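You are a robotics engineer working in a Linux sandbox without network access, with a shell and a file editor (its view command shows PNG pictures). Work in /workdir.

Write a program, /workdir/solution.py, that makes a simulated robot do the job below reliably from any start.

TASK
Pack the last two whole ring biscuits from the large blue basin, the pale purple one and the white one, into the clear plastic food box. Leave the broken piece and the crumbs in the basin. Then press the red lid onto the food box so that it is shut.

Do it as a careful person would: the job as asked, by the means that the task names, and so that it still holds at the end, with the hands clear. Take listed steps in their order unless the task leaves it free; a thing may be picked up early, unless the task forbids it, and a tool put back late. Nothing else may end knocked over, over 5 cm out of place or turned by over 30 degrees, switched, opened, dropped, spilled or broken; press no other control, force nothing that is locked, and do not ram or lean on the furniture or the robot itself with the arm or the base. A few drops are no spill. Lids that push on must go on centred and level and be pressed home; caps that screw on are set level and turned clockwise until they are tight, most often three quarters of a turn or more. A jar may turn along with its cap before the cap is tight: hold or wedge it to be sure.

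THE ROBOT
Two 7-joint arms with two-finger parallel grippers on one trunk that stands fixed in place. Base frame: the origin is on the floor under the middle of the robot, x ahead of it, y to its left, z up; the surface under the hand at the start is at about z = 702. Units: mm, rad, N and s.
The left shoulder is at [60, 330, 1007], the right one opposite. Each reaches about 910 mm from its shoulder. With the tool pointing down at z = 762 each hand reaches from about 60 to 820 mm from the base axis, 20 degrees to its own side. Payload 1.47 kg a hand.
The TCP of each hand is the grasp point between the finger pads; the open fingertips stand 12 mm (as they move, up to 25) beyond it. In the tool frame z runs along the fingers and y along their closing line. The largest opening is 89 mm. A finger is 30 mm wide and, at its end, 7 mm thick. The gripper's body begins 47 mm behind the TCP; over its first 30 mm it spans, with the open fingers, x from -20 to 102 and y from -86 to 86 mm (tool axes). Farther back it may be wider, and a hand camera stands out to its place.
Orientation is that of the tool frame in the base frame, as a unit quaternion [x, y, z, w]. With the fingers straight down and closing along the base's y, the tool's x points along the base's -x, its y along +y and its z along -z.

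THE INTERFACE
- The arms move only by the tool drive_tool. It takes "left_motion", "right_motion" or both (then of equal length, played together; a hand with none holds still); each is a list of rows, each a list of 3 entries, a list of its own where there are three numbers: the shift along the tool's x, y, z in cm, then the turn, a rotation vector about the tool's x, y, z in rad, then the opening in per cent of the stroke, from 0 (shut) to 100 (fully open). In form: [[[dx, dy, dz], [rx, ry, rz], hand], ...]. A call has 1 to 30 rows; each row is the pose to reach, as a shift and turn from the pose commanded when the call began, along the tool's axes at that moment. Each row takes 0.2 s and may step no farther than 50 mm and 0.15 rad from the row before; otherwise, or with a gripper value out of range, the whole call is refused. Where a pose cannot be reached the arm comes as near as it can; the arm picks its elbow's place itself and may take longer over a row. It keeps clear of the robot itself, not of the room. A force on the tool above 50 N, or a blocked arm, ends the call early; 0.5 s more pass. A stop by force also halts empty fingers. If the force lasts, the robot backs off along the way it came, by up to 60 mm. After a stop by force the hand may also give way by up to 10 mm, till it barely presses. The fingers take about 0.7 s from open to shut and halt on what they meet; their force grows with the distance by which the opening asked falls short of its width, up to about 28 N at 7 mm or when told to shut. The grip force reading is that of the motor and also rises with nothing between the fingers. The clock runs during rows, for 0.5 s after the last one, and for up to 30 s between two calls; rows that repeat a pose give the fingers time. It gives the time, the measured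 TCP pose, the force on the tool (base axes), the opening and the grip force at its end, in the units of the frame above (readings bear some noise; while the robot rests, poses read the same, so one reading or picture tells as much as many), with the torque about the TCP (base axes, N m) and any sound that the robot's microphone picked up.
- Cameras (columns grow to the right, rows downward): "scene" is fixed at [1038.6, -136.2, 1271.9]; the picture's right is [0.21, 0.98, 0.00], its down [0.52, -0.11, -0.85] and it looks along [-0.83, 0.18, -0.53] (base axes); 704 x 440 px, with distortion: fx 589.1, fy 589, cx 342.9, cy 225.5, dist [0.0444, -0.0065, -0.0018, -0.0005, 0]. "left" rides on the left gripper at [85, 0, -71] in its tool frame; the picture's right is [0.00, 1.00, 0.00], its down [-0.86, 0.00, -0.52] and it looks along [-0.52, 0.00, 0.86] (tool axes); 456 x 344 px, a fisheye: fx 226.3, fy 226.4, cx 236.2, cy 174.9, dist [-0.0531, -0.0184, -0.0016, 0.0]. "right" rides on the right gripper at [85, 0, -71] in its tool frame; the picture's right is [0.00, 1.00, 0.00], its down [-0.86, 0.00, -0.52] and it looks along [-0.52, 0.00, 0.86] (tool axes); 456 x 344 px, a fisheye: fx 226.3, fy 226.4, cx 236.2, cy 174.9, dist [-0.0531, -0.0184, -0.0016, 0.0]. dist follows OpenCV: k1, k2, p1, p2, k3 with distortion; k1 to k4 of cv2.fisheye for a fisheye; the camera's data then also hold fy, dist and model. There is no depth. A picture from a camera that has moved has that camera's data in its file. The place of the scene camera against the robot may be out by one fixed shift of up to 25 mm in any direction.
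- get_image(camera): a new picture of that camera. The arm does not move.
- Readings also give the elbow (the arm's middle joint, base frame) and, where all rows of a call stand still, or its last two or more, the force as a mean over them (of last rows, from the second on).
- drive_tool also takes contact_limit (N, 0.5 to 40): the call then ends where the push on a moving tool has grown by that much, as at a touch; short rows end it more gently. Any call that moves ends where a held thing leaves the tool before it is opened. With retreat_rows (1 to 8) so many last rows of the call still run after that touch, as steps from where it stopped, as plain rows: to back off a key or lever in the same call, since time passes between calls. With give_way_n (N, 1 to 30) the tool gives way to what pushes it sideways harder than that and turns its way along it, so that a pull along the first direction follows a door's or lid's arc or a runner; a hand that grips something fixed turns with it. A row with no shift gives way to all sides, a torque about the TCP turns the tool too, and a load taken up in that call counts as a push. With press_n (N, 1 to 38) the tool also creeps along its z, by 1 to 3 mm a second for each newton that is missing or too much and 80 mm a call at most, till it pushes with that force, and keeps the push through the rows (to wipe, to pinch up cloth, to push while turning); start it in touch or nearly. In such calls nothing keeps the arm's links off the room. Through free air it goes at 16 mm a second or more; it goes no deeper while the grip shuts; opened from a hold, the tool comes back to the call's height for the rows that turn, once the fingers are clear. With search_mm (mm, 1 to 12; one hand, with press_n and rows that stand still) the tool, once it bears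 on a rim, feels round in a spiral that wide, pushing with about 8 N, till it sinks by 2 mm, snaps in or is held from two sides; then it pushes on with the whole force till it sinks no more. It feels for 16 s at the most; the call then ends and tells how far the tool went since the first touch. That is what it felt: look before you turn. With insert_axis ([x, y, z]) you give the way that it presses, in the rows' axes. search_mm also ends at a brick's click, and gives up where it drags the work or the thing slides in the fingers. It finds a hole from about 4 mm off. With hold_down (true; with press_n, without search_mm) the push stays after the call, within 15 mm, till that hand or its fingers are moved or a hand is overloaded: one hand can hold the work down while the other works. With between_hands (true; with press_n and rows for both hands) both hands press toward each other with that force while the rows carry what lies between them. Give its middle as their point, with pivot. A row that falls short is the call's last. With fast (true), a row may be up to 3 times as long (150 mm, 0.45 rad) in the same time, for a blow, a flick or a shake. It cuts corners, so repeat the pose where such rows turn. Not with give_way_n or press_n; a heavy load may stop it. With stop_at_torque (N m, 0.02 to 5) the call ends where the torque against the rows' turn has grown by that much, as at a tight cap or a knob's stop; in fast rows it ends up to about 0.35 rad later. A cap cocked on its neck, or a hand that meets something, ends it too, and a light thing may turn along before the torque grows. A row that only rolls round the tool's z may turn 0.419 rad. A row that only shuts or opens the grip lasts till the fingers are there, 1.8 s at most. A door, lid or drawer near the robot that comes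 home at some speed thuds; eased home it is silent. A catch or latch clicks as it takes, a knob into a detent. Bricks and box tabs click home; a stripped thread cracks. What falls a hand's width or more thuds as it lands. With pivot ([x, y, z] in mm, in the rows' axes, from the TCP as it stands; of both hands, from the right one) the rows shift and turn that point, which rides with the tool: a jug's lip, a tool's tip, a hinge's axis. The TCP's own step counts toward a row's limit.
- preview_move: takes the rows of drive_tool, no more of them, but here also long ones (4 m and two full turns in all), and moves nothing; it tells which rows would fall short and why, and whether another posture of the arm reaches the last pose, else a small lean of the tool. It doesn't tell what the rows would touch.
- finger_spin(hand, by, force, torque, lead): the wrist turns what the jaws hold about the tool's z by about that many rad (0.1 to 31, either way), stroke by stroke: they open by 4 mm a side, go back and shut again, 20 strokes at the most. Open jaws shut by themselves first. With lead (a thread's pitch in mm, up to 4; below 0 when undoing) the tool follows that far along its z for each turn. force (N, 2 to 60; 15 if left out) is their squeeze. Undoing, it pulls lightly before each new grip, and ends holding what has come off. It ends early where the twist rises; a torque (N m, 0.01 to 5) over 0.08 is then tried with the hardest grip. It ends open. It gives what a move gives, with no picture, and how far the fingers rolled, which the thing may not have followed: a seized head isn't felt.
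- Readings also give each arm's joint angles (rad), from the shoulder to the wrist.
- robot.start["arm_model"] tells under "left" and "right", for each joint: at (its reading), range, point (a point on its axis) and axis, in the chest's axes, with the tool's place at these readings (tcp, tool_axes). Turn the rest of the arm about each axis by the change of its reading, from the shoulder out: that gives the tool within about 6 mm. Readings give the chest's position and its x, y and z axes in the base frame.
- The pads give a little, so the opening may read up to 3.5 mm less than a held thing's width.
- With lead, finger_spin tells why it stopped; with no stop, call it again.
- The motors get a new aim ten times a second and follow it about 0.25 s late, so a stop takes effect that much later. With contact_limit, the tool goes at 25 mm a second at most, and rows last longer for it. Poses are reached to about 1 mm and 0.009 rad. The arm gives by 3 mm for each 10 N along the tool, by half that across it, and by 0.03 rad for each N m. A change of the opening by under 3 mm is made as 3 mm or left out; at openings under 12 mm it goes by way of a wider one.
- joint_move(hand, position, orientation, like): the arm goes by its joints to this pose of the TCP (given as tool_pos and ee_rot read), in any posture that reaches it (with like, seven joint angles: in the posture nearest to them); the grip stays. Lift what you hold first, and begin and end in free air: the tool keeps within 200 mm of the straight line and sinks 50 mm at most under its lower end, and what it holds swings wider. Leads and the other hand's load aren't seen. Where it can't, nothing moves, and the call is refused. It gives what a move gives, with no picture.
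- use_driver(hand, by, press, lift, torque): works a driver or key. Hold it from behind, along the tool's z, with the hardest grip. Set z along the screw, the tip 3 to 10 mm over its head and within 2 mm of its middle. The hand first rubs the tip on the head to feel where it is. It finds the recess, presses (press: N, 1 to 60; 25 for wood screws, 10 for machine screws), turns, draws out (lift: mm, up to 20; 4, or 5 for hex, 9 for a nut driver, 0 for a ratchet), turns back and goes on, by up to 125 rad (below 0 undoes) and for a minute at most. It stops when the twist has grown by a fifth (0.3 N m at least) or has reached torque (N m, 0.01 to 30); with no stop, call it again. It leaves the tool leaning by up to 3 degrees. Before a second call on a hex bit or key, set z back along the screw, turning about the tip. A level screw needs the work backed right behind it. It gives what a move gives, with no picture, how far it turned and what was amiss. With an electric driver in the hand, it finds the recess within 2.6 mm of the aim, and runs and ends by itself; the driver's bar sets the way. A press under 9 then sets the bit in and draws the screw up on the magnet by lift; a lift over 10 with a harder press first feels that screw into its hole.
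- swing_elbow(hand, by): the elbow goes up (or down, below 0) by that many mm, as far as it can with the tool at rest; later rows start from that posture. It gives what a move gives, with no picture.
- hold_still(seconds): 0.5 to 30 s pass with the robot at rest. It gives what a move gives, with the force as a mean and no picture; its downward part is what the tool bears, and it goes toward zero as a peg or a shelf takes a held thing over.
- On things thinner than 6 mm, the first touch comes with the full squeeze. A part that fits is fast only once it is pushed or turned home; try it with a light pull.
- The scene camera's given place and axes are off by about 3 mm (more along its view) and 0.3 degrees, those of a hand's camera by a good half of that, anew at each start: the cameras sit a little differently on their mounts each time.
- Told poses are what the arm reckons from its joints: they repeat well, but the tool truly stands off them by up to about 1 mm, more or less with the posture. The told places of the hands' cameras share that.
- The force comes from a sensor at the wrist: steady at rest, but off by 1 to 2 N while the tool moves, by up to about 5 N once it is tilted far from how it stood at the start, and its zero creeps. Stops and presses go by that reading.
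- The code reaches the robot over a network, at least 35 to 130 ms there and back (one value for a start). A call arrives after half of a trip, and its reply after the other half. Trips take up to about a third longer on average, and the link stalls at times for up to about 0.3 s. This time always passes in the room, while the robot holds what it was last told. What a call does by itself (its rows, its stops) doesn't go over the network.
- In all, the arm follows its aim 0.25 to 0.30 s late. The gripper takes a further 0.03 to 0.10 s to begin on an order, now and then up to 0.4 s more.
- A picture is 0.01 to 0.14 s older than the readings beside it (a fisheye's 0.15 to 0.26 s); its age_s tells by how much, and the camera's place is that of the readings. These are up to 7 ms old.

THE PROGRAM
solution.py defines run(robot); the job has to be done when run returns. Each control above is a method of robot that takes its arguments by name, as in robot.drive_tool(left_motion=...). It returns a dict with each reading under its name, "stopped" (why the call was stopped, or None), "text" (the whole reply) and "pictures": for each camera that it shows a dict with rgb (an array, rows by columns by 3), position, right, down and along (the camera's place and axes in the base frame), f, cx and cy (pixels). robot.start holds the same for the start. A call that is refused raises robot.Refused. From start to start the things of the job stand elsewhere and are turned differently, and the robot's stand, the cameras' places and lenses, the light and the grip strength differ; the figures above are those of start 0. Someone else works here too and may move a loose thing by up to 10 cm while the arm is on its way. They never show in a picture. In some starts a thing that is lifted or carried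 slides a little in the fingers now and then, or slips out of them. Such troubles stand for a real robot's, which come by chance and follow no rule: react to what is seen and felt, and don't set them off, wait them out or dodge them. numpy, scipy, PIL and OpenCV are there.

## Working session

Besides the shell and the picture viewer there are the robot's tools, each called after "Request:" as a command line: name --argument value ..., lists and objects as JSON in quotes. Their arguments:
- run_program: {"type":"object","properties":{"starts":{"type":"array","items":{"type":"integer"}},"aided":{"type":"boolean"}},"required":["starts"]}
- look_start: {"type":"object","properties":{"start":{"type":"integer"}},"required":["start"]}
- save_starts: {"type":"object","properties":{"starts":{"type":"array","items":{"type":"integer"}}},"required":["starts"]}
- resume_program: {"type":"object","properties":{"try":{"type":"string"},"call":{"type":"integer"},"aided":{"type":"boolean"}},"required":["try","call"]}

Start 0 reads:
time_s: 0.0
left_tool_pos: [451.2, 212.9, 974.3]
left_ee_rot: [0.0, 1.0, 0.0, 0.001]
left_contact_force: [0.0, 0.0, 0.0]
left_wrist_torque: [0.0, 0.0, 0.0]
left_width: 88.8
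left_grip_force: 0.0
left_joint angles: [1.445, -0.435, -1.025, 2.224, -0.4, 1.182, -2.519]
left_elbow: [91.9, 433.0, 1284.1]
right_tool_pos: [429.9, -172.7, 1044.6]
right_ee_rot: [0.001, 1.0, 0.0, 0.001]
right_contact_force: [0.0, 0.0, 0.0]
right_wrist_torque: [0.0, 0.0, 0.0]
right_width: 88.8
right_grip_force: 0.0
right_joint angles: [1.475, -0.454, -0.88, 2.075, -0.353, 1.379, -2.424]
right_elbow: [90.9, -431.9, 1284.9]
chest position: [-0.0, -0.0, 1006.9]
chest axes: [[1.0, -0.0002, 0.0], [0.0002, 1.0, 0.0], [0.0, 0.0, 1.0]]
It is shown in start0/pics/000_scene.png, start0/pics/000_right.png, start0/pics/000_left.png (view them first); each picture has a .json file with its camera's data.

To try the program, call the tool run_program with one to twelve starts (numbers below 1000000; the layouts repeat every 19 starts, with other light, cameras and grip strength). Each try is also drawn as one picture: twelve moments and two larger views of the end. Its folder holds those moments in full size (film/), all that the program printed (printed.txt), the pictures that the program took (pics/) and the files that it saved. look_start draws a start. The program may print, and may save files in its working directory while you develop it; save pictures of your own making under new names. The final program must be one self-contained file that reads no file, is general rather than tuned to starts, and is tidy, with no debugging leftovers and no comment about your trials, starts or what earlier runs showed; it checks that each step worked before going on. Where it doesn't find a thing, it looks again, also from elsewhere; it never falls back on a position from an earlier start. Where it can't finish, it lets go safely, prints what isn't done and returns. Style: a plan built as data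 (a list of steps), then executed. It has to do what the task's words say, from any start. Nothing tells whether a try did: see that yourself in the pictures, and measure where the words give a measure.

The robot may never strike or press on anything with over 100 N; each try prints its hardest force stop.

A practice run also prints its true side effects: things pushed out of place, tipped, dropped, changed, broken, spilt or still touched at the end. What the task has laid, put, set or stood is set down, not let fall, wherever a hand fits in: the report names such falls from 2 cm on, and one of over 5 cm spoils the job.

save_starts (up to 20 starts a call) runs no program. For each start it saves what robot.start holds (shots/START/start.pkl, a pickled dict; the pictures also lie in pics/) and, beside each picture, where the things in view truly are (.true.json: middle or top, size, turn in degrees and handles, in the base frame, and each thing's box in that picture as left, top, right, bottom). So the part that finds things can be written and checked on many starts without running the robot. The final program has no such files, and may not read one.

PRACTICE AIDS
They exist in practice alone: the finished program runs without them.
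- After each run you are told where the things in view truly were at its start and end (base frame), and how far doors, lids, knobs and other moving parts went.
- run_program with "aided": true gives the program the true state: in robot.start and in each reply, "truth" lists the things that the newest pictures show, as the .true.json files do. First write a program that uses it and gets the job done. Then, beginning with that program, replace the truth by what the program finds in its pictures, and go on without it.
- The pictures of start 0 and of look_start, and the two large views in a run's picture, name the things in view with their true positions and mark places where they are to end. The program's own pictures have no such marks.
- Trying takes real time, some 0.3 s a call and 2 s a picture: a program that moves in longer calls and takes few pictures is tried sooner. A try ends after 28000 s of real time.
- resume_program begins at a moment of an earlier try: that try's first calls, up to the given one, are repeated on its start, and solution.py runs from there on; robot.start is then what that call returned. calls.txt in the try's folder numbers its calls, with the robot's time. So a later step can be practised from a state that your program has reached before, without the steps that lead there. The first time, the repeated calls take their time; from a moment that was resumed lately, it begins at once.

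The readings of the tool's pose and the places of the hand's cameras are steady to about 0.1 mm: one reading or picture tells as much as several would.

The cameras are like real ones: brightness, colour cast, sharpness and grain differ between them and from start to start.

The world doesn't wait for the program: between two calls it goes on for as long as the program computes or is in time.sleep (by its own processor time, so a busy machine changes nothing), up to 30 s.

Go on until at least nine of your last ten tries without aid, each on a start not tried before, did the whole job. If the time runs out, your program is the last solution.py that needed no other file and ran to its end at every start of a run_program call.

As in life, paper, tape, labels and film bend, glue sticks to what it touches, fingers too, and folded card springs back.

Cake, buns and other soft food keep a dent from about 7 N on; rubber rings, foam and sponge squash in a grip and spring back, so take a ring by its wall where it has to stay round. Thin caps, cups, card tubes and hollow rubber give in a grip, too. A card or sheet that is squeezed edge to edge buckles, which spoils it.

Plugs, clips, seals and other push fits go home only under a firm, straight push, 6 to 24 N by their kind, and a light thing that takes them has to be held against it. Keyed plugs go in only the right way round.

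```bash
cd /workdir; ls -laR . | head -50; cat start0/pics/*.json; nproc; python3 -c "import cv2, scipy, numpy; print(cv2.__version__, scipy.__version__, numpy.__version__)"
```

```text
.:
total 16
drwxr-xr-x  4 agent agent 4096 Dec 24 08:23 .
drwxr-xr-x 22 root  root  4096 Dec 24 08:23 ..
drwxr-xr-x  2 agent agent 4096 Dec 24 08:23 pics
drwxr-xr-x  3 agent agent 4096 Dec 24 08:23 start0

./pics:
total 8
drwxr-xr-x 2 agent agent 4096 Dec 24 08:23 .
drwxr-xr-x 4 agent agent 4096 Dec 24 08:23 ..

./start0:
total 12
drwxr-xr-x 3 agent agent 4096 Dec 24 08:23 .
drwxr-xr-x 4 agent agent 4096 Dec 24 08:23 ..
drwxr-xr-x 2 agent agent 4096 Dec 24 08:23 pics

./start0/pics:
total 920
drwxr-xr-x 2 agent agent   4096 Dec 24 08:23 .
drwxr-xr-x 3 agent agent   4096 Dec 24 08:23 ..
-rw-r--r-- 1 agent agent    263 Jan  1  1970 000_left.json
-rw-r--r-- 1 agent agent 235510 Jan  1  1970 000_left.png
-rw-r--r-- 1 agent agent    269 Jan  1  1970 000_right.json
-rw-r--r-- 1 agent agent 232115 Jan  1  1970 000_right.png
-rw-r--r-- 1 agent agent    277 Jan  1  1970 000_scene.json
-rw-r--r-- 1 agent agent 448636 Jan  1  1970 000_scene.png
{"position": [366.2, 212.9, 1043.6], "right": [0.0001, 1.0, -0.0], "down": [0.8568, -0.0001, 0.5157], "along": [0.5157, -0.0, -0.8568], "f": 226.3, "cx": 236.2, "cy": 174.9, "fy": 226.4, "dist": [-0.0531, -0.0184, -0.0016, 0.0], "model": "fisheye", "age_s": 0.23}{"position": [344.3, -172.5, 1115.4], "right": [0.001, 1.0, 0.0003], "down": [0.8566, -0.0011, 0.5159], "along": [0.5159, -0.0002, -0.8566], "f": 226.3, "cx": 236.2, "cy": 174.9, "fy": 226.4, "dist": [-0.0531, -0.0184, -0.0016, 0.0], "model": "fisheye", "age_s": 0.173}{"position": [1038.6, -136.2, 1271.9], "right": [0.2116, 0.9774, 0.0], "down": [0.5225, -0.1131, -0.8451], "along": [-0.8259, 0.1788,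 -0.5346], "f": 589.1, "cx": 342.9, "cy": 225.5, "fy": 589.0, "dist": [0.0444, -0.0065, -0.0018, -0.0005, 0], "model": "radial", "age_s": 0.037}2
4.12.0 1.16.1 2.3.5
```

View /workdir/start0/pics/000_scene.png

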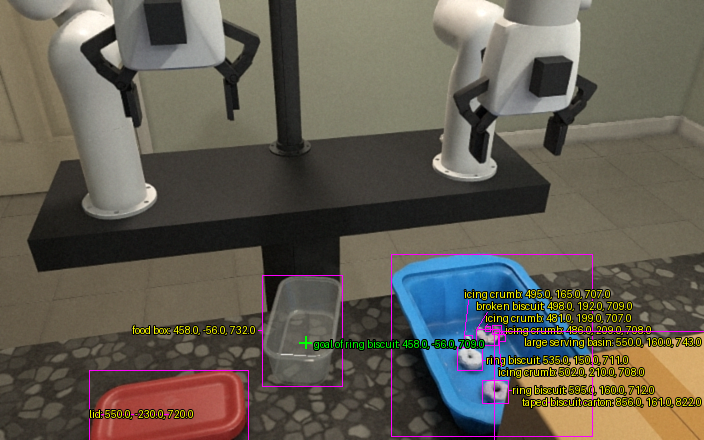

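View /workdir/start0/pics/000_right.png

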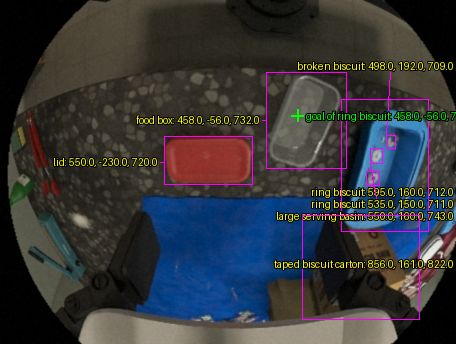

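View /workdir/start0/pics/000_left.png

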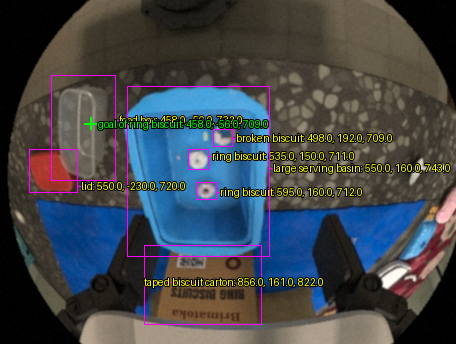

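Request:
save_starts --starts '[0,1,2,3,4,5,6,7,8,9,10,11,12,13,14,15,16,17,18]'

```text
shots/0: start.pkl, pics/000_scene.true.json, pics/000_right.true.json, pics/000_left.true.json
shots/1: start.pkl, pics/000_scene.true.json, pics/000_right.true.json, pics/000_left.true.json
shots/2: start.pkl, pics/000_scene.true.json, pics/000_right.true.json, pics/000_left.true.json
shots/3: start.pkl, pics/000_scene.true.json, pics/000_right.true.json, pics/000_left.true.json
shots/4: start.pkl, pics/000_scene.true.json, pics/000_right.true.json, pics/000_left.true.json
shots/5: start.pkl, pics/000_scene.true.json, pics/000_right.true.json, pics/000_left.true.json
shots/6: start.pkl, pics/000_scene.true.json, pics/000_right.true.json, pics/000_left.true.json
shots/7: start.pkl, pics/000_scene.true.json, pics/000_right.true.json, pics/000_left.true.json
shots/8: start.pkl, pics/000_scene.true.json, pics/000_right.true.json, pics/000_left.true.json
shots/9: start.pkl, pics/000_scene.true.json, pics/000_right.true.json, pics/000_left.true.json
shots/10: start.pkl, pics/000_scene.true.json, pics/000_right.true.json, pics/000_left.true.json
shots/11: start.pkl, pics/000_scene.true.json, pics/000_right.true.json, pics/000_left.true.json
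shots/12: start.pkl, pics/000_scene.true.json, pics/000_right.true.json, pics/000_left.true.json
shots/13: start.pkl, pics/000_scene.true.json, pics/000_right.true.json, pics/000_left.true.json
shots/14: start.pkl, pics/000_scene.true.json, pics/000_right.true.json, pics/000_left.true.json
shots/15: start.pkl, pics/000_scene.true.json, pics/000_right.true.json, pics/000_left.true.json
shots/16: start.pkl, pics/000_scene.true.json, pics/000_right.true.json, pics/000_left.true.json
shots/17: start.pkl, pics/000_scene.true.json, pics/000_right.true.json, pics/000_left.true.json
shots/18: start.pkl, pics/000_scene.true.json, pics/000_right.true.json, pics/000_left.true.json
```

```bash
cd /workdir; ls -R shots/0; cat shots/0/pics/000_scene.true.json; echo; cat shots/0/pics/000_right.true.json; python3 -c "
import pickle
d=pickle.load(open('shots/0/start.pkl','rb'))
for k,v in d.items():
    if k=='pictures':
        for c,p in v.items(): print(c,{a:(b if a!='rgb' else b.shape) for a,b in p.items()})
    else: print(k,repr(v))
"
```

```text
shots/0:
pics
start.pkl

shots/0/pics:
000_left.json
000_left.png
000_left.true.json
000_right.json
000_right.png
000_right.true.json
000_scene.json
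000_scene.png
000_scene.true.json
{"time_s": 0.0, "things": [{"name": "ring biscuit", "centre": [595.0, 160.0, 712.0], "size": [34.0, 34.0, 14.0], "yaw": -90.0, "tilt": 0, "foot_top_z": [705.0, 719.0], "box": [482, 380, 508, 403]}, {"name": "food box", "centre": [458.0, -56.0, 732.0], "size": [162.0, 90.0, 61.0], "yaw": -17.0, "tilt": 0, "foot_top_z": [702.0, 763.0], "box": [262, 275, 342, 386]}, {"name": "ring biscuit", "centre": [535.0, 150.0, 711.0], "size": [34.0, 34.0, 13.0], "yaw": -90.0, "tilt": 0, "foot_top_z": [705.0, 718.0], "box": [457, 347, 482, 370]}, {"name": "large serving basin", "centre": [550.0, 160.0, 743.0], "size": [191.0, 291.0, 83.0], "yaw": -90.0, "tilt": 0, "foot_top_z": [702.0, 785.0], "box": [391, 254, 592, 436]}, {"name": "icing crumb", "centre": [486.0, 209.0, 708.0], "size": [11.0, 18.0, 7.0], "yaw": -92.0, "tilt": 0, "foot_top_z": [705.0, 712.0], "box": [492, 325, 501, 334]}, {"name": "icing crumb", "centre": [481.0, 199.0, 707.0], "size": [7.0, 7.0, 5.0], "yaw": -92.0, "tilt": 0, "foot_top_z": [705.0, 710.0], "box": [485, 326, 490, 331]}, {"name": "broken biscuit", "centre": [498.0, 192.0, 709.0], "size": [29.0, 26.0, 8.0], "yaw": -92.0, "tilt": 1, "foot_top_z": [704.0, 713.0], "box": [476, 329, 499, 345]}, {"name": "icing crumb", "centre": [502.0, 210.0, 708.0], "size": [9.0, 9.0, 6.0], "yaw": -93.0, "tilt": 0, "foot_top_z": [705.0, 711.0], "box": [498, 334, 505, 341]}, {"name": "icing crumb", "centre": [495.0, 165.0, 707.0], "size": [7.0, 14.0, 4.0], "yaw": -92.0, "tilt": 0, "foot_top_z": [705.0, 709.0], "box": [464, 335, 472, 343]}, {"name": "lid", "centre": [550.0, -230.0, 720.0], "size": [170.0, 98.0, 17.0], "yaw": -90.0, "tilt": 0, "foot_top_z": [712.0, 729.0], "box": [89, 370, 248, 454]}, {"name": "taped biscuit carton", "centre": [856.0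, 161.0, 822.0], "size": [185.0, 205.0, 229.0], "yaw": -88.0, "tilt": 0, "foot_top_z": [708.0, 937.0], "box": [494, 331, 709, 455]}]}
{"time_s": 0.0, "things": [{"name": "ring biscuit", "centre": [595.0, 160.0, 712.0], "size": [34.0, 34.0, 14.0], "yaw": -90.0, "tilt": 0, "foot_top_z": [705.0, 719.0], "box": [366, 171, 379, 185]}, {"name": "food box", "centre": [458.0, -56.0, 732.0], "size": [162.0, 90.0, 61.0], "yaw": -17.0, "tilt": 0, "foot_top_z": [702.0, 763.0], "box": [266, 72, 346, 168]}, {"name": "ring biscuit", "centre": [535.0, 150.0, 711.0], "size": [34.0, 34.0, 13.0], "yaw": -90.0, "tilt": 0, "foot_top_z": [705.0, 718.0], "box": [370, 148, 382, 163]}, {"name": "large serving basin", "centre": [550.0, 160.0, 743.0], "size": [191.0, 291.0, 83.0], "yaw": -90.0, "tilt": 0, "foot_top_z": [702.0, 785.0], "box": [341, 99, 428, 231]}, {"name": "icing crumb", "centre": [486.0, 209.0, 708.0], "size": [11.0, 18.0, 7.0], "yaw": -92.0, "tilt": 0, "foot_top_z": [705.0, 712.0]}, {"name": "icing crumb", "centre": [481.0, 199.0, 707.0], "size": [7.0, 7.0, 5.0], "yaw": -92.0, "tilt": 0, "foot_top_z": [705.0, 710.0]}, {"name": "broken biscuit", "centre": [498.0, 192.0, 709.0], "size": [29.0, 26.0, 8.0], "yaw": -92.0, "tilt": 1, "foot_top_z": [704.0, 713.0], "box": [386, 135, 395, 148]}, {"name": "icing crumb", "centre": [502.0, 210.0, 708.0], "size": [9.0, 9.0, 6.0], "yaw": -93.0, "tilt": 0, "foot_top_z": [705.0, 711.0]}, {"name": "icing crumb", "centre": [495.0, 165.0, 707.0], "size": [7.0, 14.0, 4.0], "yaw": -92.0, "tilt": 0, "foot_top_z": [705.0, 709.0]}, {"name": "lid", "centre": [550.0, -230.0, 720.0], "size": [170.0, 98.0, 17.0], "yaw": -90.0, "tilt": 0, "foot_top_z": [712.0, 729.0], "box": [164, 136, 252, 184]}, {"name": "taped biscuit carton", "centre": [856.0, 161.0, 822.0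], "size": [185.0, 205.0, 229.0], "yaw": -88.0, "tilt": 0, "foot_top_z": [708.0, 937.0], "box": [302, 215, 419, 319]}]}stopped None
text 'time_s: 0.0\nleft_tool_pos: [451.2, 212.9, 974.3]\nleft_ee_rot: [0.0, 1.0, 0.0, 0.001]\nleft_contact_force: [0.0, 0.0, 0.0]\nleft_wrist_torque: [0.0, 0.0, 0.0]\nleft_width: 88.8\nleft_grip_force: 0.0\nleft_joint angles: [1.445, -0.435, -1.025, 2.224, -0.4, 1.182, -2.519]\nleft_elbow: [91.9, 433.0, 1284.1]\nright_tool_pos: [429.9, -172.7, 1044.6]\nright_ee_rot: [0.001, 1.0, 0.0, 0.001]\nright_contact_force: [0.0, 0.0, 0.0]\nright_wrist_torque: [0.0, 0.0, 0.0]\nright_width: 88.8\nright_grip_force: 0.0\nright_joint angles: [1.475, -0.454, -0.88, 2.075, -0.353, 1.379, -2.424]\nright_elbow: [90.9, -431.9, 1284.9]\nchest position: [-0.0, -0.0, 1006.9]\nchest axes: [[1.0, -0.0002, 0.0], [0.0002, 1.0, 0.0], [0.0, 0.0, 1.0]]'
time_s 0.0
left_tool_pos [451.2, 212.9, 974.3]
left_ee_rot [0.0, 1.0, 0.0, 0.001]
left_contact_force [0.0, 0.0, 0.0]
left_wrist_torque [0.0, 0.0, 0.0]
left_width 88.8
left_grip_force 0.0
left_joint angles [1.445, -0.435, -1.025, 2.224, -0.4, 1.182, -2.519]
left_elbow [91.9, 433.0, 1284.1]
right_tool_pos [429.9, -172.7, 1044.6]
right_ee_rot [0.001, 1.0, 0.0, 0.001]
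right_contact_force [0.0, 0.0, 0.0]
right_wrist_torque [0.0, 0.0, 0.0]
right_width 88.8
right_grip_force 0.0
right_joint angles [1.475, -0.454, -0.88, 2.075, -0.353, 1.379, -2.424]
right_elbow [90.9, -431.9, 1284.9]
chest position [-0.0, -0.0, 1006.9]
chest axes [[1.0, -0.0002, 0.0], [0.0002, 1.0, 0.0], [0.0, 0.0, 1.0]]
scene {'position': array([1038.6, -136.2, 1271.9]), 'right': array([0.2116, 0.9774, 0.    ]), 'down': array([ 0.5225, -0.1131, -0.8451]), 'along': array([-0.8259,  0.1788, -0.5346]), 'f': 589.1, 'cx': 342.9, 'cy': 225.5, 'fy': 589.0, 'dist': array([ 0.0444, -0.0065, -0.0018, -0.0005,  0.    ]), 'model': 'radial', 'age_s': 0.037, 'rgb': (440, 704, 3)}
right {'position': array([ 344.3, -172.5, 1115.4]), 'right': array([1.e-03, 1.e+00, 3.e-04]), 'down': array([ 0.8566, -0.0011,  0.5159]), 'along': array([ 5.159e-01, -2.000e-04, -8.566e-01]), 'f': 226.3, 'cx': 236.2, 'cy': 174.9, 'fy': 226.4, 'dist': array([-0.0531, -0.0184, -0.0016,  0.    ]), 'model': 'fisheye', 'age_s': 0.173, 'rgb': (344, 456, 3)}
left {'position': array([ 366.2,  212.9, 1043.6]), 'right': array([ 1.e-04,  1.e+00, -0.e+00]), 'down': array([ 8.568e-01, -1.000e-04,  5.157e-01]), 'along': array([ 0.5157, -0.    , -0.8568]), 'f': 226.3, 'cx': 236.2, 'cy': 174.9, 'fy': 226.4, 'dist': array([-0.0531, -0.0184, -0.0016,  0.    ]), 'model': 'fisheye', 'age_s': 0.23, 'rgb': (344, 456, 3)}
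arm_model {'left': {'at': [1.44513, -0.43441, -1.02503, 2.22425, -0.39916, 1.18211, -2.51938], 'range': [[-3.05433, 3.05433], [-2.02458, 2.05949], [-3.05433, 3.05433], [-0.05236, 3.15905], [-3.05433, 3.05433], [-1.65806, 3.10669], [-3.05433, 3.05433]], 'point': [[60.0, 330.0, 0.0], [60.0, 330.0, 0.0], [44.5, 452.3, 265.8], [92.2, 433.4, 277.3], [389.3, 257.3, 213.9], [389.3, 257.3, 213.9], [451.1, 213.0, 117.0]], 'axis': [[0.0, 0.0, -1.0], [0.9921, 0.1254, 0.0], [0.0528, -0.4175, -0.9071], [0.4178, 0.8343, -0.3597], [-0.7522, 0.5397, 0.378], [0.583, 0.8125, 0.0001], [-0.0009, 0.0005, 1.0]], 'slides': [False, False, False, False, False, False, False], 'tcp': [451.2, 212.9, -32.8], 'tool_axes': [[-1.0, 0.0002, -0.0009], [0.0002, 1.0, -0.0005], [0.0009, -0.0005, -1.0]]}, 'right': {'at': [1.47411, -0.45466, -0.88017, 2.07572, -0.35291, 1.37898, -2.42356], 'range': [[-3.05433, 3.05433], [-2.02458, 2.05949], [-3.05433, 3.05433], [-0.05236, 3.15905], [-3.05433, 3.05433], [-1.65806, 3.10669], [-3.05433, 3.05433]], 'point': [[60.0, -330.0, 0.0], [60.0, -330.0, 0.0], [47.6, -458.1, 263.2], [90.8, -432.1, 277.9], [372.3, -222.3, 284.3], [372.3, -222.3, 284.3], [429.7, -172.4, 187.4]], 'axis': [[0.0, 0.0, 1.0], [-0.9953, 0.0966, 0.0], [-0.0424, -0.4371, 0.8984], [-0.5672, 0.7508, 0.3385], [0.7403, 0.6449, -0.1899], [-0.657, 0.7539, -0.001], [0.0013, -0.0002, -1.0]], 'slides': [False, False, False, False, False, False, False], 'tcp': [429.9, -172.4, 37.6], 'tool_axes': [[-1.0, 0.0013, -0.0013], [0.0013, 1.0, -0.0002], [0.0013, -0.0002, -1.0]]}}
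```

```bash
cd /workdir; mkdir -p dev; cat > dev/mont.py <<'E'
import cv2, numpy as np, sys
def mont(ims, cols):
    h=max(i.shape[0] for i in ims); w=max(i.shape[1] for i in ims)
    rows=(len(ims)+cols-1)//cols
    o=np.zeros((rows*h,cols*w,3),np.uint8)
    for k,i in enumerate(ims):
        if i.ndim==2: i=cv2.cvtColor(i,cv2.COLOR_GRAY2BGR)
        o[k//cols*h:k//cols*h+i.shape[0],k%cols*w:k%cols*w+i.shape[1]]=i
    return o
if __name__=='__main__':
    for cam in ['scene','left','right']:
        ims=[]
        for s in range(19):
            im=cv2.imread(f'shots/{s}/pics/000_{cam}.png')
            if cam=='scene': im=cv2.resize(im,None,fx=.7,fy=.7,interpolation=cv2.INTER_AREA)
            cv2.putText(im,str(s),(5,20),0,.7,(0,255,255),2); ims.append(im)
        cv2.imwrite(f'dev/m_{cam}.jpg',mont(ims,4),[1,92])
E
python3 dev/mont.py
```

```text
(no output)
```

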